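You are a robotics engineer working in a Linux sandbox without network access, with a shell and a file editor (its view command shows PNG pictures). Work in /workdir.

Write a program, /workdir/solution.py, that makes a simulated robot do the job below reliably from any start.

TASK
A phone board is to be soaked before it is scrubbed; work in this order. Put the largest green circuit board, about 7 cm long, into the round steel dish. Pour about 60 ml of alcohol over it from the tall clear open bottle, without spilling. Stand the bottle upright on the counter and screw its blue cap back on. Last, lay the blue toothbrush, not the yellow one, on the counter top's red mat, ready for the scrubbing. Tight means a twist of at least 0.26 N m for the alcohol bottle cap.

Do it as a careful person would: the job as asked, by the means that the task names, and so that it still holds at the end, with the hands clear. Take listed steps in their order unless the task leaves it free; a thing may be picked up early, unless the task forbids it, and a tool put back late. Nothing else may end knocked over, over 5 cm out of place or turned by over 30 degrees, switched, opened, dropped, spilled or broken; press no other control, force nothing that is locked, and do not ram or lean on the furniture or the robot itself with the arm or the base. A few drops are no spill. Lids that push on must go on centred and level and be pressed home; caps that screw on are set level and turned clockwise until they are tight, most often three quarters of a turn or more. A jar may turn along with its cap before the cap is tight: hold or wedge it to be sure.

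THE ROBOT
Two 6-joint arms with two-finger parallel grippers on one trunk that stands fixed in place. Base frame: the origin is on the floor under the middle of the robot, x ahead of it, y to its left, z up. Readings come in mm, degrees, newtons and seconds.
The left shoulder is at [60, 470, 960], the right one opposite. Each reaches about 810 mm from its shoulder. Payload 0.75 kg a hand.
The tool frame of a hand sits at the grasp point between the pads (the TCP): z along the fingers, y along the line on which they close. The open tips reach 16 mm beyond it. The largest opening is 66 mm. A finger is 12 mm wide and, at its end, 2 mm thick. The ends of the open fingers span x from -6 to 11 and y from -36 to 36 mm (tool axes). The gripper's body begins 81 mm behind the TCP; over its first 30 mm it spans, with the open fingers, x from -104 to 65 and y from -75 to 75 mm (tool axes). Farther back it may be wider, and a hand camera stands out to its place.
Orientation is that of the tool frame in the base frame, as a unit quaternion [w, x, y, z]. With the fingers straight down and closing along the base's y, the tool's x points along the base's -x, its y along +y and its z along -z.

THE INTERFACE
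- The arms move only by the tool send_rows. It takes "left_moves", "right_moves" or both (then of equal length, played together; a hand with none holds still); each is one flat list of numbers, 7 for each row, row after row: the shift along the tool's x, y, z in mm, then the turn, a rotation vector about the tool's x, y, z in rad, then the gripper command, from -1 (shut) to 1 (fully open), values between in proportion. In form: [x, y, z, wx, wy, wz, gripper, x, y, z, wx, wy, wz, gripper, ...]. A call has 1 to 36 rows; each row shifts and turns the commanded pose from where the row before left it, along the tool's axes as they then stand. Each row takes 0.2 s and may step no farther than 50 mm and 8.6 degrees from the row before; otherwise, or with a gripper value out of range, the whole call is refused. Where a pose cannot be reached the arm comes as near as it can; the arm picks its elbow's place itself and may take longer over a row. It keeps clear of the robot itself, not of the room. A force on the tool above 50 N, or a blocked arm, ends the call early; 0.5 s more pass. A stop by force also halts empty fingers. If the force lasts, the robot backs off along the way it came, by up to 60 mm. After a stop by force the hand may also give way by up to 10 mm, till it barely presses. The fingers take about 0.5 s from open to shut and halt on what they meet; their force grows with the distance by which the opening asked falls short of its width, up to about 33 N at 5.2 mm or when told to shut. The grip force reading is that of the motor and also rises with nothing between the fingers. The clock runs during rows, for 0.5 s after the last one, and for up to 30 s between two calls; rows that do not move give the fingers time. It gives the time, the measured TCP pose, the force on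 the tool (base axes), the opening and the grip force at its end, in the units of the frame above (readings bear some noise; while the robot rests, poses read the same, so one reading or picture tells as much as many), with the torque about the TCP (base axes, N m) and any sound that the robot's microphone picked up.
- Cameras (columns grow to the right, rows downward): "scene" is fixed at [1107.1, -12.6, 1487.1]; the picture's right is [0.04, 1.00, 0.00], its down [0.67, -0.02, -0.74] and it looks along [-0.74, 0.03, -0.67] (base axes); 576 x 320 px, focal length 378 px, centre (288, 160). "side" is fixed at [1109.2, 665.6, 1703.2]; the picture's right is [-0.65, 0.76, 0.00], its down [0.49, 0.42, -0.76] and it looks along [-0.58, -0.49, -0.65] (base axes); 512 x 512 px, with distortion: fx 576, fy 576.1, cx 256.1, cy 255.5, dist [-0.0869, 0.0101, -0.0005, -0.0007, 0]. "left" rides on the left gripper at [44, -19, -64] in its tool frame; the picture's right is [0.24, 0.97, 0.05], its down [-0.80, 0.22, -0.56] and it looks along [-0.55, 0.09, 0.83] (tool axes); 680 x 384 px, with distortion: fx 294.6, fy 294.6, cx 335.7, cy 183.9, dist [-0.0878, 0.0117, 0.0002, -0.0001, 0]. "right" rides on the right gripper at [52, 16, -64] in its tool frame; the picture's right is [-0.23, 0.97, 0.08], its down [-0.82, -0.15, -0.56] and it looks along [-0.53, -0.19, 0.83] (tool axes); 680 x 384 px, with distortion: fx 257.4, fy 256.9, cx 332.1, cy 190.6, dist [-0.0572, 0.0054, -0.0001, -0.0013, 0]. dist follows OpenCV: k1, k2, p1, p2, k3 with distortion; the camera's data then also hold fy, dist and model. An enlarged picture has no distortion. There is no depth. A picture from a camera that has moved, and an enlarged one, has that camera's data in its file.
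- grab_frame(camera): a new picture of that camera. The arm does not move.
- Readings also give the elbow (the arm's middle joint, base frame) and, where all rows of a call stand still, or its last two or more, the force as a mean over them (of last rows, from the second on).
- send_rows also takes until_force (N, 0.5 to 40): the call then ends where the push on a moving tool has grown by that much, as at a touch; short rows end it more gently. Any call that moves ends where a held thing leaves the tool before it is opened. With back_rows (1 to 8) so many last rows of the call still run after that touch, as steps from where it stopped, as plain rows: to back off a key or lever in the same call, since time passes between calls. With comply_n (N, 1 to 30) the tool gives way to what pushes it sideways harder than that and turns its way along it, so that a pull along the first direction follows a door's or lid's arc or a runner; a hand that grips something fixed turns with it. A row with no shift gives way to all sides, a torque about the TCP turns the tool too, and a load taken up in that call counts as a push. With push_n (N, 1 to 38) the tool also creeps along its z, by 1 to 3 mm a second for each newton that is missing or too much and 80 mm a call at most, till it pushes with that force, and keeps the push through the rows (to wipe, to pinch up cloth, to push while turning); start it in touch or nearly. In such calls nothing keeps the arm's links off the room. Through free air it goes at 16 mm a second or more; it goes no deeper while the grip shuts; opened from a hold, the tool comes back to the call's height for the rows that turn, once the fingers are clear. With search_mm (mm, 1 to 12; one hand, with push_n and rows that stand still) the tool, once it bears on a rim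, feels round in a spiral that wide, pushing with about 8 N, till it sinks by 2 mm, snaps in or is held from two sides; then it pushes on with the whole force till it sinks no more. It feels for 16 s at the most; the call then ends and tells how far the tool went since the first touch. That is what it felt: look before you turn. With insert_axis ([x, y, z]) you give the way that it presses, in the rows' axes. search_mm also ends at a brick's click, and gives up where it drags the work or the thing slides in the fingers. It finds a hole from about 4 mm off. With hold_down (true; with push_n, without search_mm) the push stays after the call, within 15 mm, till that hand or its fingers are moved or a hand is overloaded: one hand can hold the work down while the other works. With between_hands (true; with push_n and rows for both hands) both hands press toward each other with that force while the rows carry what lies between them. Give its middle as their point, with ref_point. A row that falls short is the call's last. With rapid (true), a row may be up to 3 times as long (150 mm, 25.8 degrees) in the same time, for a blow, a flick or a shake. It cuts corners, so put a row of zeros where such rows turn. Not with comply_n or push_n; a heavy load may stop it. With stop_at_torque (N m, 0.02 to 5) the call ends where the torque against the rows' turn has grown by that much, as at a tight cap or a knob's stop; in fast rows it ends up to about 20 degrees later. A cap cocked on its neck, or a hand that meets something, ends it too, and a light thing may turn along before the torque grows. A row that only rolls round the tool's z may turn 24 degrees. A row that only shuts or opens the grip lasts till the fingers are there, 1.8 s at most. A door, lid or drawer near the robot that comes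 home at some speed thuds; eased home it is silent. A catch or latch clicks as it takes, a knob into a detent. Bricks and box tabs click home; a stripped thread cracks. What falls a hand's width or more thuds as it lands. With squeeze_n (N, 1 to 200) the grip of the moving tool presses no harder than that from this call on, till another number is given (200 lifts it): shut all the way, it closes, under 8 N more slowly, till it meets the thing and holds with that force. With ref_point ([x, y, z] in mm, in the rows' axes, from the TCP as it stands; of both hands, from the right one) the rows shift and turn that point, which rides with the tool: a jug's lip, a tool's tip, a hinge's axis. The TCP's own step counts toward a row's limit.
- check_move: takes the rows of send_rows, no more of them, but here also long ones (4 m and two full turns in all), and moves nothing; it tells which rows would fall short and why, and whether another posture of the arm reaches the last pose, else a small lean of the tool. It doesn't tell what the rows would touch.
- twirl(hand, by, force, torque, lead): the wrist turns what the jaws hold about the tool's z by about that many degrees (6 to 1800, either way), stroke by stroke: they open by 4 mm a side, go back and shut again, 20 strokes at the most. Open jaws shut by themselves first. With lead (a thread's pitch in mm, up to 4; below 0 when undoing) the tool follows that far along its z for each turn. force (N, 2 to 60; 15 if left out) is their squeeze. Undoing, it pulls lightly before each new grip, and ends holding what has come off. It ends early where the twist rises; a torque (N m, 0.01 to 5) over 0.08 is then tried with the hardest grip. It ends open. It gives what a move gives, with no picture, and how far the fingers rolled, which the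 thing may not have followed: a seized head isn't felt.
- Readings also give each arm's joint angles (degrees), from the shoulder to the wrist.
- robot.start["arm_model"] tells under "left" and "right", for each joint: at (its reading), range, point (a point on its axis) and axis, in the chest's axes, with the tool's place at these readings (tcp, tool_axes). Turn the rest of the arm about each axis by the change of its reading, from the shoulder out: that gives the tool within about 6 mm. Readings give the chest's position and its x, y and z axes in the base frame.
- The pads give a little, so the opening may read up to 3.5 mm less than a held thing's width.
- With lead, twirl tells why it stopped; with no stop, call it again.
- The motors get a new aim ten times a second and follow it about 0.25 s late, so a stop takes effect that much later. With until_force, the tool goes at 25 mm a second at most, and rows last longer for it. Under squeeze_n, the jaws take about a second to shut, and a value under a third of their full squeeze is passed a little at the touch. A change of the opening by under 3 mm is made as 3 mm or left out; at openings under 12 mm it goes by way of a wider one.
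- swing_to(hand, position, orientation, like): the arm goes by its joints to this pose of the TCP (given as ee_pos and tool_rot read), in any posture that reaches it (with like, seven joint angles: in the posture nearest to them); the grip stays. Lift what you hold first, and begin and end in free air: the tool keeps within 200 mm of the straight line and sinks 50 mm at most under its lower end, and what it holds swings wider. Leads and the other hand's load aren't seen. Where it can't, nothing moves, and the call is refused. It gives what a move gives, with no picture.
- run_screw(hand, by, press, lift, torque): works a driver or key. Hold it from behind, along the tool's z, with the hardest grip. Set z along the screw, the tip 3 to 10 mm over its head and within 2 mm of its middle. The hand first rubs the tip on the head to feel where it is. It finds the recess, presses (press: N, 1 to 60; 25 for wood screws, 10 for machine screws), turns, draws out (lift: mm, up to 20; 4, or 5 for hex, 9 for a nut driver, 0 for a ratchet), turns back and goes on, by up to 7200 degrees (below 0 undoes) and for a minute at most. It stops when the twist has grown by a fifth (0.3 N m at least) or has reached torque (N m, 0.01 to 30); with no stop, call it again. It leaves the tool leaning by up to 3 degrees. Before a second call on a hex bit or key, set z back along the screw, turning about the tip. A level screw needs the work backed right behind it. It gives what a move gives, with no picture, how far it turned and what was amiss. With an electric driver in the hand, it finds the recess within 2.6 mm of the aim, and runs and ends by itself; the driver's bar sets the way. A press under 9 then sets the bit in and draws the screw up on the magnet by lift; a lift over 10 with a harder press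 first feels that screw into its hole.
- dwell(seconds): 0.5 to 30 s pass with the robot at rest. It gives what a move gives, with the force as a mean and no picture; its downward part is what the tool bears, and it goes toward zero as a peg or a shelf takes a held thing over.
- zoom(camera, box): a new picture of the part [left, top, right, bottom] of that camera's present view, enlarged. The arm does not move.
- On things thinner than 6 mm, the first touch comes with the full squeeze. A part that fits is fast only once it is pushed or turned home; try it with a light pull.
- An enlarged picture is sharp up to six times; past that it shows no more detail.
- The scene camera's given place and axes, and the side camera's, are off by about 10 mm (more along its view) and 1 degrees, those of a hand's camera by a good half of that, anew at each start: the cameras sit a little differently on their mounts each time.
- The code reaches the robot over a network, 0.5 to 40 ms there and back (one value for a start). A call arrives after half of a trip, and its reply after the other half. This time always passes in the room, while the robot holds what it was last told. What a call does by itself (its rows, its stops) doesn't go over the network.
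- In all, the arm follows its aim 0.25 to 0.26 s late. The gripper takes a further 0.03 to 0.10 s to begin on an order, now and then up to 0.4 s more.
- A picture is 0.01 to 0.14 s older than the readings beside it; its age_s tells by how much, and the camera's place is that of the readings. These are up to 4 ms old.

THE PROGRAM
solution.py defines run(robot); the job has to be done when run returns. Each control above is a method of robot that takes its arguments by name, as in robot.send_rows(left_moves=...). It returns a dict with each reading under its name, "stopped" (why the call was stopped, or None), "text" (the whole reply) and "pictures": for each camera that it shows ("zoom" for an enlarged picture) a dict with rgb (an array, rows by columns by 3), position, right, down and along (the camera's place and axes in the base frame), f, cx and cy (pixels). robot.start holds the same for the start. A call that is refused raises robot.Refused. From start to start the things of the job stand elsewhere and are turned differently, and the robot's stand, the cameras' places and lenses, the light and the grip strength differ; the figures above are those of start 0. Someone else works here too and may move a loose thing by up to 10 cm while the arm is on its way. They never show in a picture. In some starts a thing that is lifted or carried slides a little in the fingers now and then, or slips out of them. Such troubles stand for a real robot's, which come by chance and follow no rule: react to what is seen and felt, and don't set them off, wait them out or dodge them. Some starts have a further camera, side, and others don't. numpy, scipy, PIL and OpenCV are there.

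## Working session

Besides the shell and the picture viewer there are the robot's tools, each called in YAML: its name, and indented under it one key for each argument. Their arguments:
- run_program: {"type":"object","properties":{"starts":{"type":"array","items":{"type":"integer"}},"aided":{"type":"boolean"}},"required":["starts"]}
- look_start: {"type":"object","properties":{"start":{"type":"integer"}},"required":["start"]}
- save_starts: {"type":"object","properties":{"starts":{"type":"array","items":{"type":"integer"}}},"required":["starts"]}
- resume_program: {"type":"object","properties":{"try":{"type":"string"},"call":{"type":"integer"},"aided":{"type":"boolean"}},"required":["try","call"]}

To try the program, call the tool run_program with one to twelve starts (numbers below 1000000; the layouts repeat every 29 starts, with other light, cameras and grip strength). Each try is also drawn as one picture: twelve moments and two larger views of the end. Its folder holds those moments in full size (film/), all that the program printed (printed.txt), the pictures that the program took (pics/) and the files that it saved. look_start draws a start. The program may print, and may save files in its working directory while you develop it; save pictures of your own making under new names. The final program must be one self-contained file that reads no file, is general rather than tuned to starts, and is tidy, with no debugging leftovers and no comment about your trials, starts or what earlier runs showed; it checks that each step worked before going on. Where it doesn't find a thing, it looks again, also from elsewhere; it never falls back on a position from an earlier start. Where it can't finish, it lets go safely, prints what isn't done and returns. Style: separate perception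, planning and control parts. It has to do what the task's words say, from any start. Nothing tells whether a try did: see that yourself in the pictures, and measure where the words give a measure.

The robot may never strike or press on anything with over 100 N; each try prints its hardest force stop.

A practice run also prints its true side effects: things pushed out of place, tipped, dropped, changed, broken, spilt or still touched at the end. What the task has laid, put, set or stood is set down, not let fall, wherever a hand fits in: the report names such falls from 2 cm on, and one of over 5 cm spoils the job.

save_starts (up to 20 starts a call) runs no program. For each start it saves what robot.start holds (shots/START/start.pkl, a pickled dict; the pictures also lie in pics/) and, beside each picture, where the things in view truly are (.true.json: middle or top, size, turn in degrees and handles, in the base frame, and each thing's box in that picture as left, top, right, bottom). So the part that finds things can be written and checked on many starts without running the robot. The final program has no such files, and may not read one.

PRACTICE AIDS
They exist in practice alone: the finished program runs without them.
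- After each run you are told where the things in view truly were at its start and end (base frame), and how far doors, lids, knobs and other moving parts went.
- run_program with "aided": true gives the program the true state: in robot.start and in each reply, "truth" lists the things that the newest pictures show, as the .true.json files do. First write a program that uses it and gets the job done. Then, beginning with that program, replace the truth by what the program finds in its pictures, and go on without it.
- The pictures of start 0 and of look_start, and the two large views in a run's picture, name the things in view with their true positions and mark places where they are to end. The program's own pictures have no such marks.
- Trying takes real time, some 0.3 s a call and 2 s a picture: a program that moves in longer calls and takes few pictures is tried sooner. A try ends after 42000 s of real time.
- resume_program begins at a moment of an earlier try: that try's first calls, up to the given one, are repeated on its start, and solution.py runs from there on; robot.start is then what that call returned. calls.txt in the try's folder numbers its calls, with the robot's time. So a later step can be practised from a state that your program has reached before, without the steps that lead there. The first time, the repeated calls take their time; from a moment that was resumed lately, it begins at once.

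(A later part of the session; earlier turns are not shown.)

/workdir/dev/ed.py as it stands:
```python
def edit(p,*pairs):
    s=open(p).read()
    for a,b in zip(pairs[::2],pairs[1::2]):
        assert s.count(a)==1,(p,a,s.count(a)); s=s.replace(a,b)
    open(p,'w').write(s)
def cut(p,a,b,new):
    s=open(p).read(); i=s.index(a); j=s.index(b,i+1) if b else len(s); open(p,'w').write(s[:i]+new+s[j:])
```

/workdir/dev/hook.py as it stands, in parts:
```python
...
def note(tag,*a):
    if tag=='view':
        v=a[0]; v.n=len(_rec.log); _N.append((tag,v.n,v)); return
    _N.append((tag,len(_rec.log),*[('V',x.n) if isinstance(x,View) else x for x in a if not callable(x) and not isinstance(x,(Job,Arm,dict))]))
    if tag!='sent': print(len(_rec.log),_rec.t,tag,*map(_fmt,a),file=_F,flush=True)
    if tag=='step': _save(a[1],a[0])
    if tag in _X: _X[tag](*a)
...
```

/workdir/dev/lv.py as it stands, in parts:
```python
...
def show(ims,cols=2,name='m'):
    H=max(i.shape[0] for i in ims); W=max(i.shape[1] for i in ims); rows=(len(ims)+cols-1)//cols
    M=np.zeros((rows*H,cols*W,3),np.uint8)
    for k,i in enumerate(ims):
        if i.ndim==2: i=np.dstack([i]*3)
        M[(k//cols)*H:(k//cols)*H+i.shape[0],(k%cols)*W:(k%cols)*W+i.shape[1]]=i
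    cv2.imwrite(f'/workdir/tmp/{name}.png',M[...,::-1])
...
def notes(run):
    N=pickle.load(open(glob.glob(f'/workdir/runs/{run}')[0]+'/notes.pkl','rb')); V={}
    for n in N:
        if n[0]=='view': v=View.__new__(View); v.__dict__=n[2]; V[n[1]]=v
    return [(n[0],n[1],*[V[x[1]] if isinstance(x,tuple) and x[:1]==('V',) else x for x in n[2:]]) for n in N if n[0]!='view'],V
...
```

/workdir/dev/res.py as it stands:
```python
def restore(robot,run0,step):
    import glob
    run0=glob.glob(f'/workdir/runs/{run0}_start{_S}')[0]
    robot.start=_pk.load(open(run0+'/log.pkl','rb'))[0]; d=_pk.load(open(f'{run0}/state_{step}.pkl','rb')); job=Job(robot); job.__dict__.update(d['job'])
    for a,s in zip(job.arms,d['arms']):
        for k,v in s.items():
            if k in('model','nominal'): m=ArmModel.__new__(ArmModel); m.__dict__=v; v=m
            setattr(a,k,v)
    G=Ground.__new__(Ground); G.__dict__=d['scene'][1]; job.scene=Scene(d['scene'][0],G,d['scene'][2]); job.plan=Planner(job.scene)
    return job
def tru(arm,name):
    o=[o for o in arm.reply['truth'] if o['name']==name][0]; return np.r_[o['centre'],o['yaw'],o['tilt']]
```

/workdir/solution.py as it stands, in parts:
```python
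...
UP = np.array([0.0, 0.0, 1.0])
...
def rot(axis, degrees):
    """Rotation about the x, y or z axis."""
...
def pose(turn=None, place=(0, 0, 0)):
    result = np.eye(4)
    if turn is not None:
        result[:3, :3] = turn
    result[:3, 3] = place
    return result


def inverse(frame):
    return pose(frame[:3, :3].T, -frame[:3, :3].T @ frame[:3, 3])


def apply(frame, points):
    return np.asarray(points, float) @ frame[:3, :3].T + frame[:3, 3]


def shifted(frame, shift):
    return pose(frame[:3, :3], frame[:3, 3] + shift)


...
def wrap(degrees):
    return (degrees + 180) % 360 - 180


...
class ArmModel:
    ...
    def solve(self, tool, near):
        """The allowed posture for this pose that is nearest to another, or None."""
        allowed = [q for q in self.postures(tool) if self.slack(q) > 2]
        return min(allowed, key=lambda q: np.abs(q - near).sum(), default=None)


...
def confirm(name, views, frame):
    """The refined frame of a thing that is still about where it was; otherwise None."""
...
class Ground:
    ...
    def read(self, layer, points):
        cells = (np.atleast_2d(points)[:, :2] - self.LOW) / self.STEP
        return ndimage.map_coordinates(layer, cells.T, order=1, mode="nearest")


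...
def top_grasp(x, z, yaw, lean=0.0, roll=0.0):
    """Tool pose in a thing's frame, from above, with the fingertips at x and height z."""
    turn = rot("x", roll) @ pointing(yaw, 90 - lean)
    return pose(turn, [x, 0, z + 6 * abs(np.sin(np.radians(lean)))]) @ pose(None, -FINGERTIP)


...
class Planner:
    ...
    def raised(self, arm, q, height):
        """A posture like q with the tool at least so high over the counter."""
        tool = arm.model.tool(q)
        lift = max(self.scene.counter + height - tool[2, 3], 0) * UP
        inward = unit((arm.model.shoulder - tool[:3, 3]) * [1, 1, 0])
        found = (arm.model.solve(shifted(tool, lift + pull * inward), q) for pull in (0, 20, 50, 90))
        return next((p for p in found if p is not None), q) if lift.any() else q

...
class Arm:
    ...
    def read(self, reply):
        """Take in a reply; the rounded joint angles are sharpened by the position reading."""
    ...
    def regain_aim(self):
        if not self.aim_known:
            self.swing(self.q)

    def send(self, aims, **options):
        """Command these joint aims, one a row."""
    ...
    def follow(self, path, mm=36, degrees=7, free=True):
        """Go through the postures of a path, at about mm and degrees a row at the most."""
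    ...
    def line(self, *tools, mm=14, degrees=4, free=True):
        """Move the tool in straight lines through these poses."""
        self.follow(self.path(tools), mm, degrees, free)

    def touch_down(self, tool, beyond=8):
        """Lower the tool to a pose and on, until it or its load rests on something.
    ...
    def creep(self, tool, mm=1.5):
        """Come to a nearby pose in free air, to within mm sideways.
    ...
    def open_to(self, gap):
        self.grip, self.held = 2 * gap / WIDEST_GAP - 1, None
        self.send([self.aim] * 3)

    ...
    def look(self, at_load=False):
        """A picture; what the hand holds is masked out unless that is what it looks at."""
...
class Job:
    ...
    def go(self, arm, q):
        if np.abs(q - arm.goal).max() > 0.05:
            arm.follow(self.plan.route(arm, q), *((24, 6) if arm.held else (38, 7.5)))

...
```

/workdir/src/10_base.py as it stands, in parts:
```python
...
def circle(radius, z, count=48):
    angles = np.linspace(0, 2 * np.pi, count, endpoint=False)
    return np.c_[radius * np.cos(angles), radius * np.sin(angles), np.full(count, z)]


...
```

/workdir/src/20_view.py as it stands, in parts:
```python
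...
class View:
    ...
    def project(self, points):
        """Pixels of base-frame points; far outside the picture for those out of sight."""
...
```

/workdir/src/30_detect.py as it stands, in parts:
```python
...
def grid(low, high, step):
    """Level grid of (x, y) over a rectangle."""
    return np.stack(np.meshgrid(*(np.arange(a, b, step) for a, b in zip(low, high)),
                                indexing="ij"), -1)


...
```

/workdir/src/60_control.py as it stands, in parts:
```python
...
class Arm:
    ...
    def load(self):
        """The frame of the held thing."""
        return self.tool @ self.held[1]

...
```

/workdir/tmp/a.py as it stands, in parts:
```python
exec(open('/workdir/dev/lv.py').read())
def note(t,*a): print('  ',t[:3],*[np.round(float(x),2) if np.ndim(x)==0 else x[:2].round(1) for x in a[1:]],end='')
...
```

View /workdir/tmp/m.png

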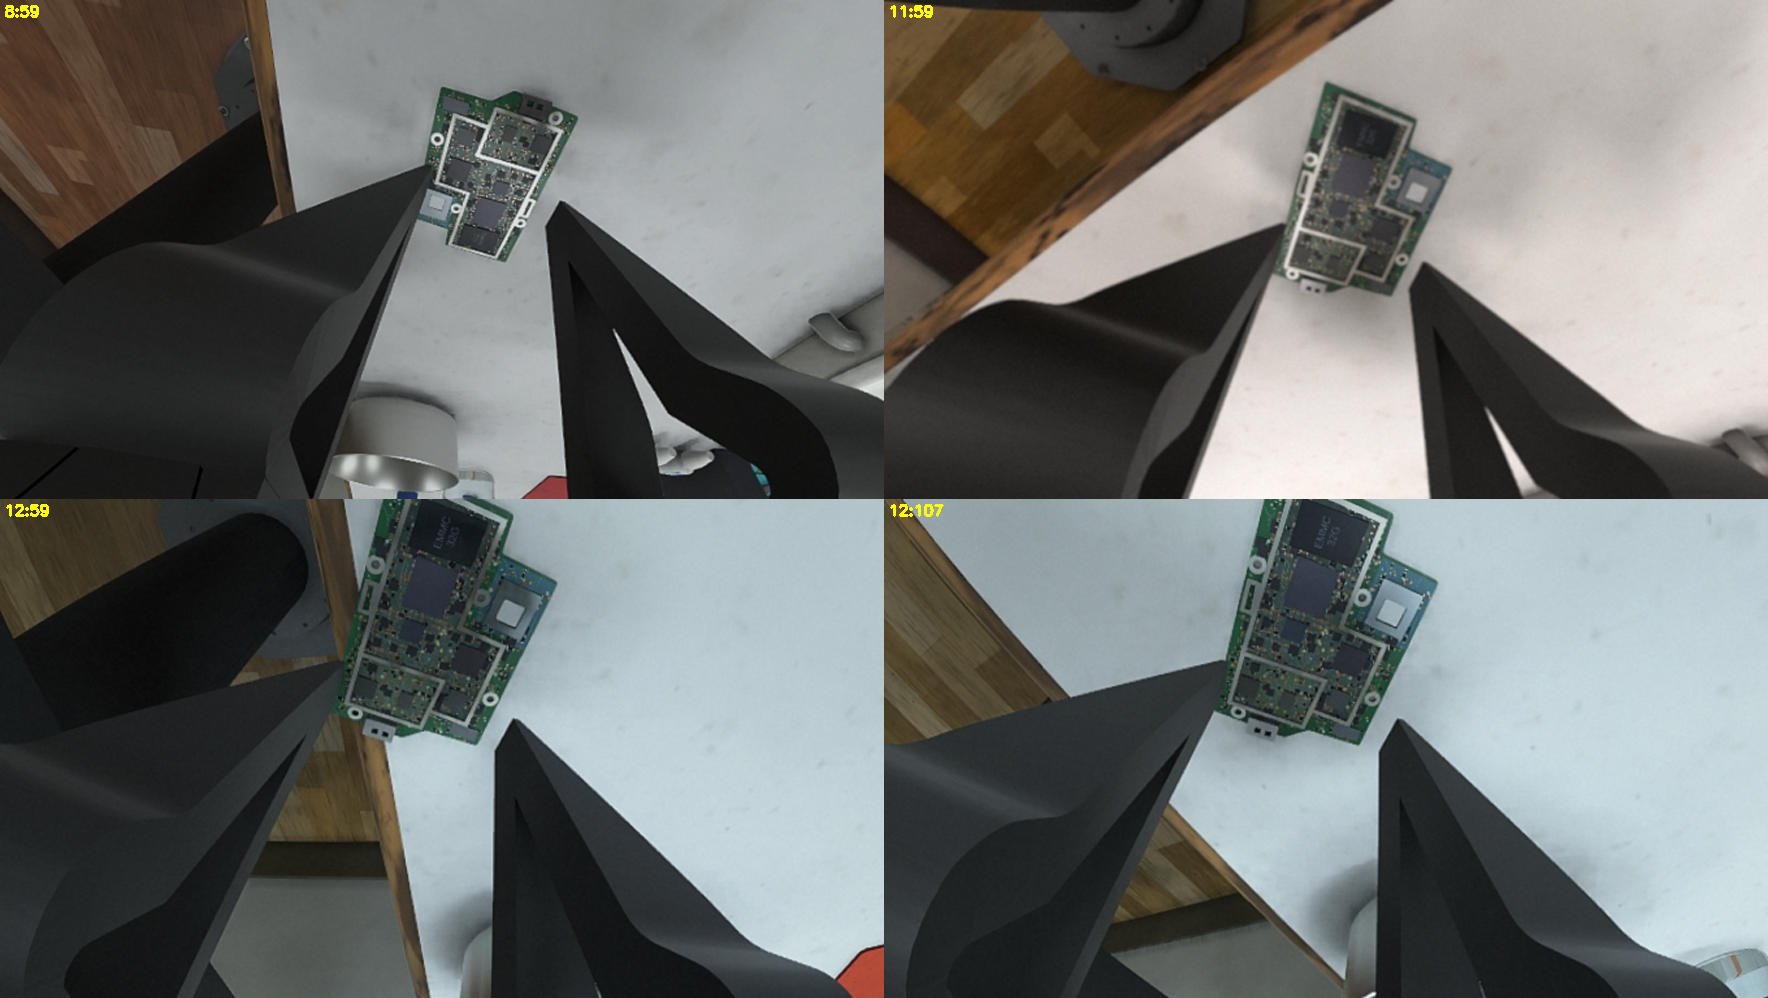

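```bash
cd /workdir && grep -l -i board dev/e*.py; cat dev/e2.py dev/e3.py | cut -c1-220; python - <<'EOF'
import pickle
st,log=pickle.load(open('runs/025_start11/log.pkl','rb'))
print([o for o in st['truth'] if o['name']=='donor board'])
for i in (66,67,68,69,91,92):
    n,k,r=log[i]; print(i+1,n,{a:(b if not isinstance(b,list) else len(b)//7) for a,b in k.items()},r['t'],r['left_finger_gap'],r['left_finger_force'],r['left_ft_force'],r['left_ee_pos'], [l for l in r['text'].split('\n') if not l.startswith(('left','right','chest','truth'))])
EOF
```

```text
dev/e1.py
dev/e5.py
dev/e6.py
def run(robot):
    L,R,T=resume(robot,'/workdir/runs/005_start22'); z=T['repair counter']['top'][2]+2
    B=np.r_[T['alcohol bottle']['centre'][:2],z]; D=np.r_[T['steel wash dish']['centre'][:2],z]
    for az,el,d in ((60,60,270),(30,45,260),(100,45,260),(90,20,260)):
        spy(R,B+74*UP,az,el,d); keep('bottle',R.zoom(ball(B+74*UP,80)))
    keep('neck',R.zoom(ball(B+130*UP,28))); keep('foot',R.zoom(ball(B+20*UP,35)))
    go(R,rest_pose('right'))
    G=pose(pointing(-85,15),B+75*UP); A=shifted(G,-60*pointing(-85,0)[:,2])
    q=L.model.solve(shifted(A,150*UP),L.q); print(q); L.follow([q]); print(L.q)
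    line(L,A); fine(L); keep('pre',L.look())
    line(L,G,mm=8); fine(L); keep('at',L.look())
    L.open_to(0,squeeze_n=25); print(L.reply['text']); print(tru(robot,['alcohol bottle']))
    line(L,shifted(G,70*UP)); fine(L); keep('held',L.look()); print(L.tool,tru(robot,['alcohol bottle']))
def run(robot):
    L,R,T=resume(robot,'/workdir/runs/005_start22',sync=['right']); z=T['repair counter']['top'][2]+2
    L.grip=-1; L.load=1.6; L.swing(L.q)
    D=np.r_[T['steel wash dish']['centre'][:2],z]
    H=inverse(pose(pointing(-85,15),75*UP))  # bottle in tool
    def P(tilt,az=-10,spin=-60,lip=None):
        # pour toward az; hand approach azimuth az+spin
        Rb=rot('z',az)@rot('y',tilt); h=np.interp(tilt,[0,30,60,75,100],[215,195,125,88,80]); back=np.interp(tilt,[0,50,70],[50,20,12])
        p=D+h*UP-back*rot('z',az)[:,0]-Rb@[11.8,0,148]
        return pose(Rb@rot('z',spin+85),p)@inverse(H)
    def tilt(): return np.degrees(np.arccos((L.tool@H)[2,2]))
    def path(a,b):
        q=L.goal; out=[]
        for t in np.linspace(a,b,int(abs(a-b)/2)+2)[1:]: q=L.model.solve(P(t),q); assert q is not None,t; out.append(q)
        return out
    line(L,P(0)); fine(L); print(L.q,path(0,85)[::10])
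    def level(n):
        c=apply(L.tool@H,[0,0,80]); spy(R,c,75,48,250); keep('level',R.zoom(ball(c,62)),B=L.tool@H,n=n)
        print(tilt(),tru(robot,['alcohol bottle']))
    level(0)
    for top in (74,77,80,83,86):
        spy(R,D+60*UP,125,25,300)
        L.follow(path(0,66),20,4); fine(L); L.follow(path(66,top),3,0.4); t0=L.reply['t']; print('top',top,tilt())
        for k in range(4):
            keep('pour',R.zoom(ball(D+60*UP,62)),B=L.tool@H); L._note(robot.dwell(seconds=2+2*k)); print(L.reply['t']-t0,tilt(),[l for l in L.reply['text'].split('\n') if not l.startswith(('t:','left','right','chest'))])
        print(tru(robot,['alcohol bottle','steel wash dish']))
        L.follow(path(top,0),20,4); fine(L); level(top)
    print(L.lead,R.lead)
[{'name': 'donor board', 'centre': [319.0, 292.0, 782.0], 'size': [68.0, 43.0, 4.0], 'yaw': 138.0, 'tilt': 0, 'foot_top_z': [780.0, 784.0]}]
67 send_rows {'left_moves': 4} 132.7 38.0 0.1 [0.4, 0.7, 17.0] [325.4, 284.8, 798.1] ['t: 132.7']
68 send_rows {'left_moves': 2} 133.6 38.0 0.2 [4.7, -0.8, -1.6] [325.4, 284.8, 798.2] ['t: 133.6']
69 send_rows {'left_moves': 5, 'squeeze_n': 16} 136.3 13.9 15.9 [-0.3, 0.1, -0.8] [325.2, 284.6, 798.3] ['t: 136.3']
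70 dwell {'seconds': 1} 137.8 13.9 16.0 [0.4, 0.0, 1.1] [325.2, 284.6, 798.3] ['t: 137.8']
92 send_rows {'left_moves': 2} 168.2 38.0 0.1 [-5.0, 4.5, -3.8] [350.3, 269.2, 798.0] ['t: 168.2']
93 send_rows {'left_moves': 5, 'squeeze_n': 16} 169.8 14.2 12.9 [0.1, -0.3, -0.4] [350.0, 269.0, 798.2] ['t: 169.8', 'stopped in row 3 (left hand): the held thing left the tool; the commanded pose is now the measured one']
```

```bash
cd /workdir && cat dev/e5.py dev/e6.py | cut -c1-250; cat > dev/e10.py <<'EOF'
def tb(arm):
    arm.read(arm.robot.dwell(seconds=0.5)); 
    o=[o for o in (arm.reply.get('truth') or []) if o['name']=='donor board']
    if not o:
        r=arm.robot.grab_frame(camera='scene'); o=[o for o in r['truth'] if o['name']=='donor board']
    o=o[0]; return np.r_[o['centre'],o['yaw'],o['tilt']]
def _run(robot):
    job=restore(robot,'025','put_board_in_dish'); arm=job.left; z=job.scene.counter
    way=None
    for x,y,gap,sq,lean,turn in TESTS:
        t=tb(arm); B=pose(rot('z',t[3]),[t[0],t[1],z])
        arm.regain_aim()
        opts=[pose(None,[0,y,0])@top_grasp(x,1,90-90*w+turn,lean) for w in (1,-1)]
        opts=[(np.abs(q-arm.q).sum(),k,q) for k,g in enumerate(opts) for q in [arm.model.solve(shifted(B@g,24*UP),arm.q)] if q is not None and q[4]>0 for k in [k]]
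        _,k,q=min(opts); g=pose(None,[0,y,0])@top_grasp(x,1,90-90*(1,-1)[k]+turn,lean)
        arm.grip=2*gap/66-1
        if way is None: job.go(arm,job.plan.raised(arm,q,70))
        way=1; arm.follow([q],20)
        F=confirm('board',[arm.look()],B); B=B if F is None else F
        arm.creep(shifted(B@g,4*UP),1.5); h=arm.touch_down(B@g); out=[]
        def st(tag):
            u=tb(arm); d=apply(inverse(pose(rot('z',t[3]),t[:3])),u[:3]); out.append(f'{tag} {arm.gap:.1f} {np.round(d)} {wrap(u[3]-t[3]):.0f}/{u[4]:.0f}')
        try:
            arm.grip=-1; arm.send([arm.aim]*5,squeeze_n=sq); st('shut')
            T0=arm.tool; arm.line(shifted(T0,8*UP),mm=8); st('up')
            arm.read(robot.dwell(seconds=4)); st('wait')
            arm.line(shifted(T0,0.5*UP),mm=8)
        except Trouble as e: st('LOST')
        note('TEST',x,y,gap,sq,lean,turn,'|',k,round(h,1),' | '.join(out))
        arm.open_to(gap); arm.line(shifted(arm.tool,24*UP))
TESTS=[(-5,0,38,16,0,0),(-5,0,38,5,0,0),(-13,0,38,16,0,0),(-13,0,38,5,0,0),(-5,0,52,8,0,0),(15,0,52,8,0,0),(-15,0,52,8,0,0),(26,7,36,8,0,0),(3,7,64,8,0,90),(-5,0,38,30,0,0)]
EOF
cat src/*.py dev/hook.py dev/res.py dev/e10.py > solution.py
```

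```text
def _run(robot):
    if robot.start['t']>1: job=restore(robot,'013','put_board_in_dish')
    else: job=Job(robot); job.survey(); note('step','put_board_in_dish',job)
    L=job.left; R=job.right; T=lambda:tru(L,'donor board')
    try: job.go(R,job.plan.vantage(R,job.scene.things['board'][:3,3],18,300))
    except Trouble as e: print(e)
    for mode,up,lean,x,y in TRIALS:
        L.open_to(60); L.look(); L.open_to(60); t=T(); F=pose(rot('z',t[3]),[*t[:2],job.scene.counter]); flip=1 if F[0,0]-F[1,0]>0 else -1
        G=shifted(top_grasp(x,0,90-90*flip,lean),[0,y,0]); tool=F@G
        job.go(L,L.model.postures(shifted(tool,25*UP))[0]); C=confirm('board',[L.look()],F); F=F if C is None else C; job.scene.things['board']=F; tool=F@G
        if y: L.open_to(40)
        if up>0: L.line(shifted(tool,(up+h)*UP),mm=5); z=L.tool[2,3]-tool[2,3]
        elif up<0: L.line(shifted(tool,up*UP),mm=5,free=False); z=L.tool[2,3]-tool[2,3]
        else: z=h=L.touch_down(tool)
        L.open_to(32 if y else 47); t0=T(); lost=0; side=lambda:note('side',R.zoom(apply(F,box((-35,35),(-25,25),(0,20)))))
        try:
            L.grip=-1.; L.send([L.aim]*6,squeeze_n=float(mode))
            print(mode,up,lean,x,'h %.1f'%z,L.gap,L.reply['left_finger_force'],T()-t0,end=' '); side(); a=L.tool
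            L.line(shifted(a,14*UP),mm=3); L.send([L.aim]*10); print(L.gap,T()-t0); side(); L.line(a,mm=5,free=False)
        except Trouble as e: print('lost',T()-t0); lost=1
        L.grip=.8; L.send([L.aim]*4,squeeze_n=200); L.line(shifted(L.tool,40*UP),free=not lost)
        if lost: L.swing(L.q)
TRIALS=((3,0,0,-4,0),(7,0,25,-4,0),(7,0,-25,-4,0),(18,0,25,-4,0),(7,-8,0,-4,0),(7,0,0,-20,0),(18,0,0,26,8),(7,1,0,-4,0))
def _run(robot):
    job=restore(robot,'015','put_board_in_dish'); L=job.left; R=job.right; T=lambda:tru(L,'donor board'); Z=job.scene.counter
    def over(x,lean,gap,flip):
        L.open_to(60); L.look(); L.open_to(gap); t=T(); F=pose(rot('z',t[3]),[*t[:2],Z])
        G=top_grasp(x,1,90-90*flip,lean)
        job.go(L,L.model.postures(shifted(F@G,22*UP))[0]); C=confirm('board',[L.look()],F); F=F if C is None else C; job.scene.things['board']=F
        L.creep(shifted(F@G,5*UP)); return F@G
    for x,lean,flip,sq,press in ((-5,0,-1,10,0),(-5,0,-1,7,0),(-5,0,-1,18,0),(-5,0,-1,18,1),(-10,0,-1,10,0),(-1,0,-1,10,0),(-5,10,-1,10,0),(-5,-10,-1,10,0),(-5,0,1,10,0),(-5,0,1,30,1),(-5,0,1,4,0)):
        tool=over(x,lean,38,flip); h=L.touch_down(tool); e=(inverse(tool)@L.tool)[:3,3]; t0=T(); lost=0
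        if press: L.line(shifted(L.tool,-1.5*UP),free=False)
        try:
            L.grip=-1.; L.send([L.aim]*6,squeeze_n=float(sq)); print(x,lean,flip,sq,press,e,L.gap,(T()-t0)[[0,1,3]],end=' '); a=L.tool; note('side',L.zoom(apply(L.tool,box((-25,25),(-25,25),(10,16))))); t0=T()
            if press: L.relax()
            L.line(shifted(a,14*UP),mm=3,free=False); L.line(shifted(a,[20,20,16]),shifted(a,14*UP),mm=20); print(L.gap,T()-t0); L.line(a,mm=5,free=False)
        except Trouble as e: print('lost',str(e)[30:40],T()-t0); lost=1
        L.grip=.6; L.send([L.aim]*4,squeeze_n=200); L.line(shifted(L.tool,40*UP),free=not lost)
        if lost: L.swing(L.q)
```

resume_program:
  try: "025_start11"
  call: 52
  aided: true

```text
start 11: the program ran to its end; ended at 332 s after 174 calls; force stops 0; side effects: none; picture: runs/026_start11/film.png
truly, at the start (base frame, mm): donor board middle [319.0, 292.0, 782.0], turned 138.0 degrees; steel wash dish middle [350.0, 52.0, 802.0], turned -131.0 degrees; alcohol bottle middle [470.0, -125.0, 854.0], turned -13.0 degrees; repair counter top [653.0, 87.0, 780.0], turned 96.0 degrees; old toothbrush middle [486.0, -307.0, 787.0], turned -84.0 degrees; red heat mat top [625.0, -162.0, 782.0], turned 97.0 degrees; alcohol bottle cap middle [400.0, -231.0, 788.0], turned 74.0 degrees; black glue cap middle [573.0, 76.0, 793.0], turned -84.0 degrees; black glue tube middle [577.0, 32.0, 788.0], turned -84.0 degrees; clear glue cap middle [607.0, 79.0, 793.0], turned -84.0 degrees; hex screwdriver middle [653.0, 61.0, 833.0], turned 96.0 degrees; clear glue tube middle [612.0, 36.0, 788.0], turned -84.0 degrees; screen warmer plug middle [591.0, 251.0, 813.0], turned 96.0 degrees; tripoint screwdriver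 middle [658.0, 42.0, 833.0], turned 96.0 degrees; star screwdriver middle [661.0, 18.0, 833.0], turned 96.0 degrees; cross screwdriver middle [660.0, -4.0, 833.0], turned 96.0 degrees
truly, at the end (base frame, mm): donor board middle [403.0, 228.0, 782.0], turned 128.0 degrees; steel wash dish middle [350.0, 52.0, 802.0], turned -131.0 degrees; alcohol bottle middle [470.0, -125.0, 854.0], turned -13.0 degrees; repair counter top [653.0, 87.0, 780.0], turned 96.0 degrees; old toothbrush middle [486.0, -307.0, 787.0], turned -84.0 degrees; red heat mat top [625.0, -162.0, 782.0], turned 97.0 degrees; screen warmer plug middle [591.0, 251.0, 813.0], turned 96.0 degrees; cell charger plug middle [582.0, 339.0, 813.0], turned 96.0 degrees; black glue cap middle [573.0, 76.0, 793.0], turned -84.0 degrees; UV lamp plug middle [572.0, 427.0, 813.0], turned 96.0 degrees; clear glue cap middle [607.0, 79.0, 793.0], turned -84.0 degrees; black glue tube middle [577.0, 32.0, 788.0], turned -84.0 degrees; cell charger cord middle [655.0, 359.0, 801.0]; screen warmer cord middle [678.0, 204.0, 795.0]; clear glue tube middle [612.0, 36.0, 788.0], turned -84.0 degrees; hex screwdriver middle [653.0, 61.0, 833.0], turned 96.0 degrees
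truly, parts that move: earpiece drawer slides from 0 (shut) to 90 (open) mm: 0 at the start, 0 to 0 on the way, 0 at the end; shield drawer slides from 0 (shut) to 90 (open) mm: 0 at the start, 0 to 0 on the way, 0 at the end; sim tray drawer slides from 0 (shut) to 90 (open) mm: 0 at the start, 0 to 0 on the way, 0 at the end; dispenser dish slides from 0 (shut) to 5 (open) mm: -0 at the start, -0 to -0 on the way, -0 at the end; sprung contact pins slides from 0 (shut) to 3 (open) mm: -0 at the start, -0 to -0 on the way, -0 at the end
```

```bash
cd /workdir; grep -E "TEST|Error|line" runs/026_start11/notes.txt | cut -c1-220
```

```text
15 112.5 TEST -5 0 38 16 0 0 | 1 -0.90 shut 13.9 [-29.  -4.   0.] -1/0 | LOST 0.0 [-28.  -3.   0.] -1/0
32 134.6 TEST -5 0 38 5 0 0 | 1 -0.60 shut 32.2 [-0.  0.  0.] 1/0 | LOST 0.0 [-4.  0.  0.] 1/0
47 154.0 TEST -13 0 38 16 0 0 | 1 -0.90 LOST 13.9 [-34.  -5.   0.] 0/0
64 175.5 TEST -13 0 38 5 0 0 | 1 -0.80 shut 32.5 [-1. -1.  0.] 1/0 | LOST 0.0 [-5. -0.  0.] 1/0
82 198.6 TEST -5 0 52 8 0 0 | 1 -1.80 shut 42.3 [-1.  2.  0.] 0/0 | LOST 11.0 [0. 1. 0.] -1/0
99 221.1 TEST 15 0 52 8 0 0 | 1 -1.70 shut 42.0 [-7.  2.  0.] 0/0 | LOST 0.0 [-8.  2.  0.] -1/0
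122 253.4 TEST -15 0 52 8 0 0 | 1 -1.80 shut 42.6 [1. 1. 0.] 0/0 | LOST 0.0 [1. 1. 0.] 0/0
137 273.2 TEST 26 7 36 8 0 0 | 1 -1.30 LOST 14.2 [-1.  1.  0.] 0/0
156 306.1 TEST 3 7 64 8 0 90 | 1 1.70 shut 0.0 [-1. -1.  0.] 1/0 | up 0.0 [-1. -1.  0.] 1/0 | wait 0.0 [-1. -1.  0.] 1/0
172 329.6 TEST -5 0 38 30 0 0 | 0 -0.70 shut 31.6 [-0.  0.  0.] 0/0 | LOST 0.0 [-26.  -5.   0.] -10/0
```

```bash
cd /workdir && for d in runs/023_* runs/025_*; do echo $d $(grep -B1 -A1 -E "hold board" $d/notes.txt | grep -E "hold board|TROUB|fingers" | cut -d' ' -f3-9 | cut -c1-42| tr '\n' ';' | cut -c1-250); done; cat > tmp/e.py <<'EOF'
exec(open('dev/ed.py').read())
s=open('dev/e10.py').read()
s=s.replace('for x,y,gap,sq,lean,turn in TESTS','for x,y,gap,sq,lean,turn,roll,press in TESTS').replace('+turn,lean)','+turn,lean,roll)').replace("lean,turn,'|'","lean,turn,roll,press,'|'")
s=s.replace("            arm.grip=-1; arm.send","            if press: arm.line(shifted(arm.tool,-press*UP),free=False)\n            arm.grip=-1; arm.send")
s=s[:s.index('TESTS=[')]+'TESTS=[(-8,0,50,4,0,0,r,0) for r in (-3,3,-1,-0.5,0.5,1)]+[(-8,0,50,4,0,0,0,6),(-8,0,50,2,0,0,0,0)]+[(-5,0,38,4,0,0,r,0) for r in (-2,-1,1,2)]+[(-5,0,38,2,0,0,0,0)]\n'
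open('dev/e10.py','w').write(s)
EOF
python tmp/e.py; cat src/*.py dev/hook.py dev/res.py dev/e10.py > solution.py
```

```text
runs/023_start2 hold board 32.00 [ 9.5 -1.1 18.2];fingers board 0.83 [ 0. -0.;
runs/023_start21 hold board 31.90 [ 7.4 0.6;fingers board 0.79 [ 0. ;
runs/025_start10 hold board 31.80 [ 8.2 -0.9 18.8];fingers board 0.90 [-0.3 0.7 -1.6];
runs/025_start11 hold board 13.90 [ 8.7 -0.5 16.5];TROUBLE the left hand missed the board;hold board 13.90 [ 8.7 -0.1 16.3];TROUBLE the left hand missed the board;
runs/025_start12 hold board 13.90 [ 8.1 0.4;TROUBLE the left hand missed the board;hold board 13.90 [ 8.2 -0. ;TROUBLE the left hand missed the board;hold board 31.60 [-1.9 1.6 19.;TROUBLE the left arm stopped: stopped in;
runs/025_start13 hold board 32.00 [ 7.4 -1.3 16.6];fingers board 0.83 [ 0.4 0.5;
runs/025_start25 hold board 31.70 [-3.3 -1.2 19.9];fingers board 0.84 [ 1.5 -0.6 -3.1];
runs/025_start6 hold board 31.80 [-0.2 0.8 17.;fingers board 0.83 [-0.8 -0.8 -0.7] [-0.2;
runs/025_start7 hold board 31.90 [-2.1 -0.5 18. ];fingers board 0.91 [ 0.9 -1. ;
runs/025_start8 hold board 31.80 [-2.4 -0.7 16.6];TROUBLE the left arm stopped: stopped in;hold board 13.90 [-1.9 -1. 16.7];TROUBLE the left hand missed the board;hold board 31.60 [-1. -1.4 16.8];TROUBLE the left arm stopped: stopped in;hold board 31.90 [-2.6 -1.8
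runs/025_start9 hold board 0.30 [-2.9 -0.7 17.5];TROUBLE the left hand missed the board;hold board 31.90 [-2.5 0.5 16.6];fingers board 0.93 [ 0.2 -0.6 -0.1];
```

resume_program:
  try: "025_start11"
  call: 52
  aided: true

```text
start 11: the program ran to its end; ended at 419 s after 228 calls; force stops 0; side effects: none; picture: runs/027_start11/film.png
truly, at the start (base frame, mm): donor board middle [319.0, 292.0, 782.0], turned 138.0 degrees; steel wash dish middle [350.0, 52.0, 802.0], turned -131.0 degrees; alcohol bottle middle [470.0, -125.0, 854.0], turned -13.0 degrees; repair counter top [653.0, 87.0, 780.0], turned 96.0 degrees; old toothbrush middle [486.0, -307.0, 787.0], turned -84.0 degrees; red heat mat top [625.0, -162.0, 782.0], turned 97.0 degrees; alcohol bottle cap middle [400.0, -231.0, 788.0], turned 74.0 degrees; black glue cap middle [573.0, 76.0, 793.0], turned -84.0 degrees; black glue tube middle [577.0, 32.0, 788.0], turned -84.0 degrees; clear glue cap middle [607.0, 79.0, 793.0], turned -84.0 degrees; hex screwdriver middle [653.0, 61.0, 833.0], turned 96.0 degrees; clear glue tube middle [612.0, 36.0, 788.0], turned -84.0 degrees; screen warmer plug middle [591.0, 251.0, 813.0], turned 96.0 degrees; tripoint screwdriver middle [658.0, 42.0, 833.0], turned 96.0 degrees; star screwdriver middle [661.0, 18.0, 833.0], turned 96.0 degrees; cross screwdriver middle [660.0, -4.0, 833.0], turned 96.0 degrees
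truly, at the end (base frame, mm): donor board middle [342.0, 291.0, 782.0], turned 146.0 degrees; steel wash dish middle [350.0, 52.0, 802.0], turned -131.0 degrees; alcohol bottle middle [470.0, -125.0, 854.0], turned -13.0 degrees; repair counter top [653.0, 87.0, 780.0], turned 96.0 degrees; old toothbrush middle [486.0, -307.0, 787.0], turned -84.0 degrees; red heat mat top [625.0, -162.0, 782.0], turned 97.0 degrees; cell charger plug middle [582.0, 339.0, 813.0], turned 96.0 degrees; screen warmer plug middle [591.0, 251.0, 813.0], turned 96.0 degrees; UV lamp plug middle [572.0, 427.0, 813.0], turned 96.0 degrees; black glue cap middle [573.0, 76.0, 793.0], turned -84.0 degrees; cell charger cord middle [655.0, 359.0, 801.0]; shield drawer middle [581.0, 521.0, 846.0], slid to 0.0 (shut 0.0, open 90.0); sim tray drawer middle [581.0, 521.0, 797.0], slid to 0.0 (shut 0.0, open 90.0); clear glue cap middle [607.0, 79.0, 793.0], turned -84.0 degrees; screen warmer cord middle [678.0, 204.0, 795.0]; black glue tube middle [577.0, 32.0, 788.0], turned -84.0 degrees
truly, parts that move: earpiece drawer slides from 0 (shut) to 90 (open) mm: 0 at the start, 0 to 0 on the way, 0 at the end; shield drawer slides from 0 (shut) to 90 (open) mm: 0 at the start, 0 to 0 on the way, 0 at the end; sim tray drawer slides from 0 (shut) to 90 (open) mm: 0 at the start, 0 to 0 on the way, 0 at the end; dispenser dish slides from 0 (shut) to 5 (open) mm: -0 at the start, -0 to -0 on the way, -0 at the end
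```

```bash
cd /workdir; grep -E "TEST|Error|line" runs/027_start11/notes.txt | cut -c1-220
```

```text
18 121.2 TEST -8 0 50 4 0 0 -3 0 | 1 -0.20 shut 0.0 [ -0. -15.   0.] 2/0 | up 0.0 [ -0. -15.   0.] 2/0 | wait 0.0 [ -0. -15.   0.] 2/0
37 154.2 TEST -8 0 50 4 0 0 3 0 | 1 -0.40 shut 15.4 [-0.  8.  0.] -1/0 | up 0.0 [-0.  8.  0.] -1/0 | wait 0.0 [-0.  8.  0.] -1/0
53 176.5 TEST -8 0 50 4 0 0 -1 0 | 1 -1.10 shut 36.8 [-1. -1.  0.] 0/1 | LOST 0.0 [0. 0. 0.] 0/0
70 198.6 TEST -8 0 50 4 0 0 -0.50 0 | 1 -1.20 shut 36.8 [-0. -1.  0.] 0/0 | LOST 8.4 [-0. -1.  0.] 0/0
87 221.1 TEST -8 0 50 4 0 0 0.50 0 | 1 -1.50 shut 42.6 [0. 1. 0.] -1/0 | LOST 0.0 [0. 3. 0.] -1/0
104 244.3 TEST -8 0 50 4 0 0 1 0 | 1 -1.20 shut 38.3 [-3.  3.  0.] 1/0 | LOST 1.2 [-2.  2.  0.] 2/0
122 268.8 TEST -8 0 50 4 0 0 0 6 | 1 -1.70 shut 42.6 [-12.   2.   0.] -1/0 | LOST 8.1 [-11.   2.   0.] -1/0
139 291.6 TEST -8 0 50 2 0 0 0 0 | 1 -1.70 shut 42.6 [0. 1. 0.] 0/0 | LOST 13.6 [0. 1. 0.] 0/0
159 322.3 TEST -5 0 38 4 0 0 -2 0 | 1 -0.20 shut 0.0 [  0. -16.   0.] 3/0 | up 0.0 [  0. -16.   0.] 3/0 | wait 0.0 [  0. -16.   0.] 3/0
173 341.3 TEST -5 0 38 4 0 0 -1 0 | 1 -0.40 LOST 0.0 [ -1. -13.   0.] 2/0
190 363.2 TEST -5 0 38 4 0 0 1 0 | 1 -0.60 shut 32.2 [-1.  1.  0.] 1/0 | LOST 0.0 [-3.  0.  0.] 1/0
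210 393.4 TEST -5 0 38 4 0 0 2 0 | 1 -0.20 shut 0.0 [-0. 14.  0.] 0/0 | up 0.0 [-0. 14.  0.] 0/0 | wait 0.0 [-0. 14.  0.] 0/0
226 415.6 TEST -5 0 38 2 0 0 0 0 | 1 -0.80 shut 32.5 [-1.  1.  0.] 1/0 | LOST 0.0 [-1.  1.  0.] 1/0
```

```bash
cd /workdir && export OMP_NUM_THREADS=1 && cat > tmp/b.py <<'EOF'
exec(open('/workdir/dev/lv.py').read())
ims=[]
for run,n,c in (('025_start12',107,(377,150.6,782.4,48)),('025_start12',165,(348.8,97.6,782.4,48))):
    N,V=notes(run); v=V[n]; B=confirm('board',[v],pose(rot('z',c[3]),c[:3]))
    cells=grid([-40,-26],[40,26],0.1).transpose(1,0,2)[::-1]
    for z in (2,):
        px=v.project(apply(B,np.insert(cells,2,z,axis=-1))).astype(np.float32)
        im=np.clip(cv2.remap(v.rgb,px,None,cv2.INTER_CUBIC)*1.6,0,255).astype(np.uint8)
        for x in range(-40,40,10): cv2.putText(im,str(x),((x+40)*10-8,12),0,.4,(255,0,0),1); [cv2.circle(im,((x+40)*10,(26-y)*10),2,(255,0,0),-1) for y in range(-20,21,10)]
        ims.append(im); print(apply(inverse(B),v.eye))
show(ims,2)
EOF
python tmp/b.py
```

```text
[ 46.1    9.07 105.65]
[-59.3  -10.34 104.94]
```

View /workdir/tmp/m.png

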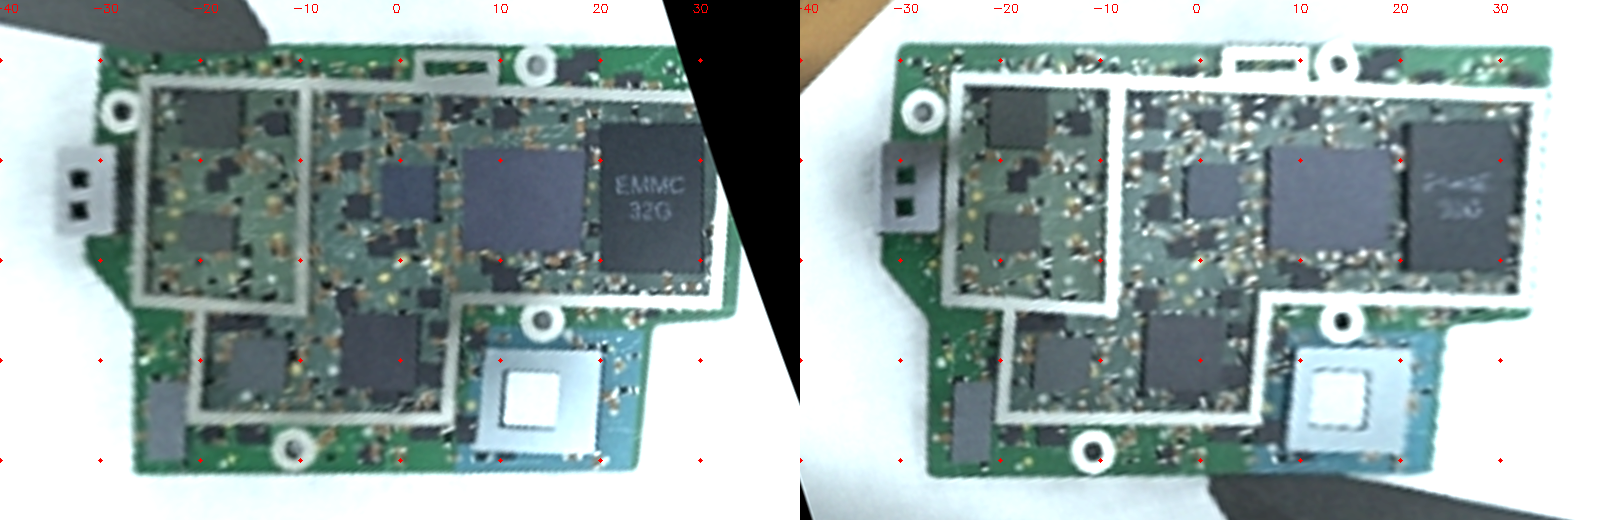

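View /workdir/runs/025_start11/film.png

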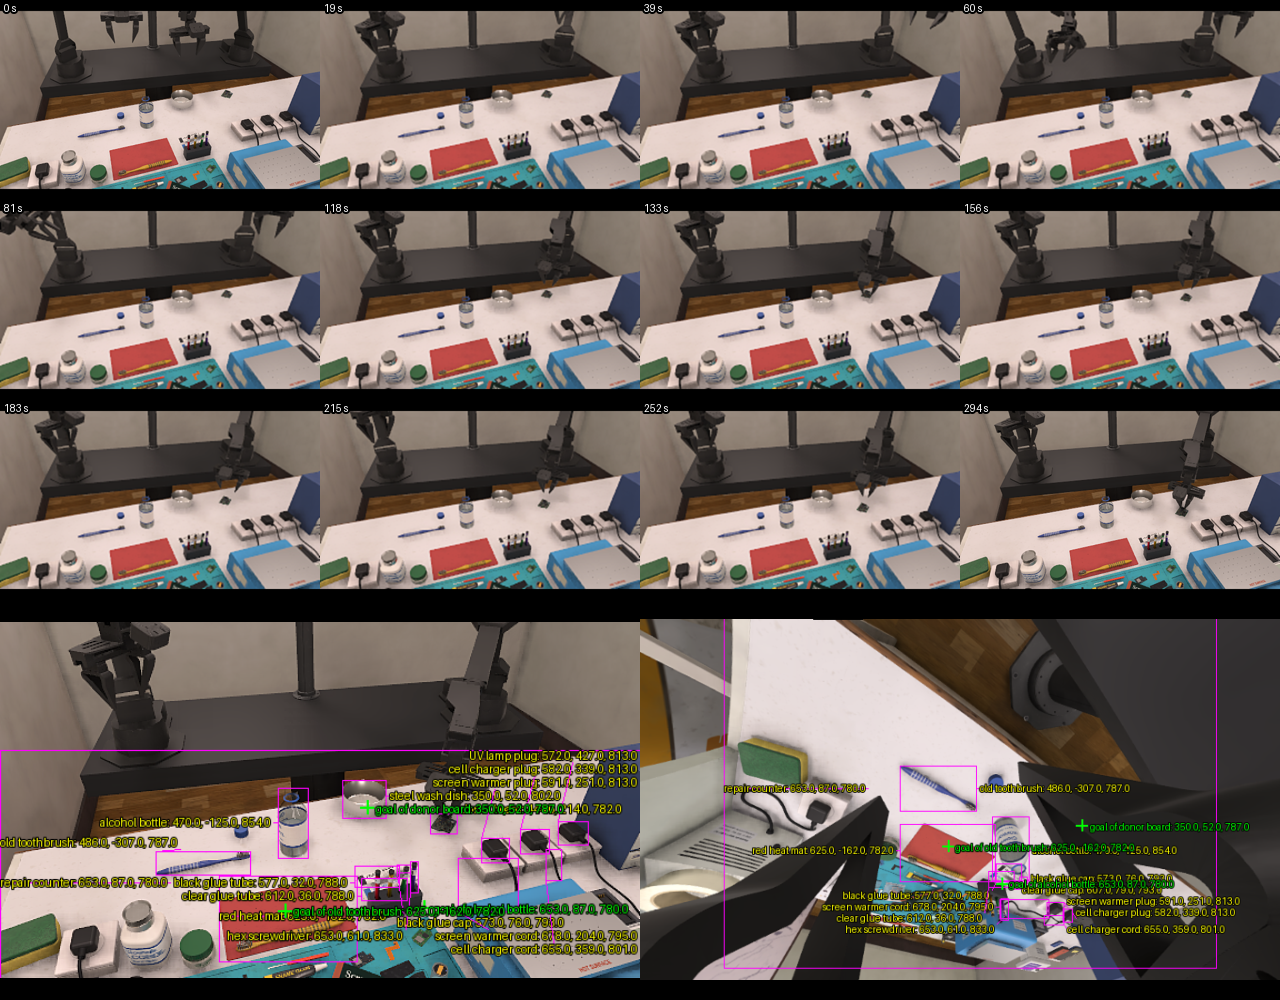

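```bash
cd /workdir && python - <<'EOF'
s=open('dev/e10.py').read()
s=s[:s.index('TESTS=[')]+'TESTS=[(-32,7,18,sq,0,0,0,0) for sq in (5,10,18,30)]+[(-30.5,7,18,10,15,0,0,0),(-30.5,7,18,10,-15,0,0,0),(-30.5,7,18,10,0,0,0,0),(-30.5,7,14,10,0,90,0,0),(14,-14,20,8,0,0,0,0)]\n'
open('dev/e10.py','w').write(s)
EOF
cat src/*.py dev/hook.py dev/res.py dev/e10.py > solution.py
```

```text
(no output)
```

resume_program:
  try: "025_start11"
  call: 52
  aided: true

```text
start 11: the program ran to its end; ended at 329 s after 162 calls; force stops 1, the hardest at 91 N; side effects: none; picture: runs/028_start11/film.png
truly, at the start (base frame, mm): donor board middle [319.0, 292.0, 782.0], turned 138.0 degrees; steel wash dish middle [350.0, 52.0, 802.0], turned -131.0 degrees; alcohol bottle middle [470.0, -125.0, 854.0], turned -13.0 degrees; repair counter top [653.0, 87.0, 780.0], turned 96.0 degrees; old toothbrush middle [486.0, -307.0, 787.0], turned -84.0 degrees; red heat mat top [625.0, -162.0, 782.0], turned 97.0 degrees; alcohol bottle cap middle [400.0, -231.0, 788.0], turned 74.0 degrees; black glue cap middle [573.0, 76.0, 793.0], turned -84.0 degrees; black glue tube middle [577.0, 32.0, 788.0], turned -84.0 degrees; clear glue cap middle [607.0, 79.0, 793.0], turned -84.0 degrees; hex screwdriver middle [653.0, 61.0, 833.0], turned 96.0 degrees; clear glue tube middle [612.0, 36.0, 788.0], turned -84.0 degrees; screen warmer plug middle [591.0, 251.0, 813.0], turned 96.0 degrees; tripoint screwdriver middle [658.0, 42.0, 833.0], turned 96.0 degrees; star screwdriver middle [661.0, 18.0, 833.0], turned 96.0 degrees; cross screwdriver middle [660.0, -4.0, 833.0], turned 96.0 degrees
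truly, at the end (base frame, mm): donor board middle [311.0, 293.0, 782.0], turned 133.0 degrees; steel wash dish middle [350.0, 52.0, 802.0], turned -131.0 degrees; alcohol bottle middle [470.0, -125.0, 854.0], turned -13.0 degrees; repair counter top [653.0, 87.0, 780.0], turned 96.0 degrees; old toothbrush middle [486.0, -307.0, 787.0], turned -84.0 degrees; red heat mat top [625.0, -162.0, 782.0], turned 97.0 degrees; cell charger plug middle [582.0, 339.0, 813.0], turned 96.0 degrees; UV lamp plug middle [572.0, 427.0, 813.0], turned 96.0 degrees; screen warmer plug middle [591.0, 251.0, 813.0], turned 96.0 degrees; shield drawer middle [581.0, 521.0, 846.0], slid to 0.0 (shut 0.0, open 90.0); sim tray drawer middle [581.0, 521.0, 797.0], slid to 0.0 (shut 0.0, open 90.0); cell charger cord middle [655.0, 359.0, 801.0]; alcohol bottle cap middle [400.0, -231.0, 788.0], turned 74.0 degrees; black glue cap middle [573.0, 76.0, 793.0], turned -84.0 degrees; earpiece drawer middle [581.0, 521.0, 944.0], slid to 0.0 (shut 0.0, open 90.0); clear glue cap middle [607.0, 79.0, 793.0], turned -84.0 degrees
truly, parts that move: earpiece drawer slides from 0 (shut) to 90 (open) mm: 0 at the start, 0 to 0 on the way, 0 at the end; shield drawer slides from 0 (shut) to 90 (open) mm: 0 at the start, 0 to 0 on the way, 0 at the end; sim tray drawer slides from 0 (shut) to 90 (open) mm: 0 at the start, 0 to 0 on the way, 0 at the end; dispenser dish slides from 0 (shut) to 5 (open) mm: -0 at the start, -0 to -0 on the way, -0 at the end
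```

```bash
cd /workdir; grep -E "TEST|Error|line" runs/028_start11/notes.txt | cut -c1-220
```

```text
18 118.6 TEST -32 7 18 5 0 0 0 0 | 1 -1.00 shut 7.8 [1. 1. 0.] -1/0 | up 7.8 [1. 1. 8.] -1/0 | wait 7.8 [1. 1. 8.] -1/0
37 146.9 TEST -32 7 18 10 0 0 0 0 | 1 -0.80 shut 7.5 [0. 1. 0.] -1/0 | up 7.5 [1. 2. 8.] -1/0 | wait 7.5 [1. 2. 8.] -1/0
56 175.1 TEST -32 7 18 18 0 0 0 0 | 1 -0.70 shut 7.5 [-1.  1.  0.] -1/0 | up 7.5 [-1.  1.  7.] -1/0 | wait 7.5 [-1.  1.  7.] -1/0
75 202.8 TEST -32 7 18 30 0 0 0 0 | 1 -0.80 shut 7.5 [0. 1. 0.] -1/0 | up 7.5 [0. 1. 9.] -1/0 | wait 7.5 [0. 1. 9.] -1/0
90 222.9 TEST -30.50 7 18 10 15 0 0 0 | 1 0.30 shut 7.8 [-1. -1.  0.] -1/0 | LOST 0.0 [-0.  0.  0.] -2/0
110 252.4 TEST -30.50 7 18 10 -15 0 0 0 | 1 -1.40 shut 7.8 [-1.  1.  0.] -3/0 | up 7.8 [-2.  1.  9.] -3/0 | wait 7.8 [-1.  1.  9.] -3/1
125 272.5 TEST -30.50 7 18 10 0 0 0 0 | 1 0.50 shut 7.5 [1. 1. 0.] 0/0 | LOST 0.0 [ 1. -1.  0.] -1/0
141 295.6 TEST -30.50 7 14 10 0 90 0 0 | 1 0.60 shut 4.9 [1. 1. 0.] 1/0 | LOST 0.0 [ 1. -1.  0.] 1/0
160 325.8 TEST 14 -14 20 8 0 0 0 0 | 0 0.60 shut 0.0 [0. 0. 0.] 0/0 | up 0.0 [0. 0. 0.] 0/0 | wait 0.0 [0. 0. 0.] 0/0
```

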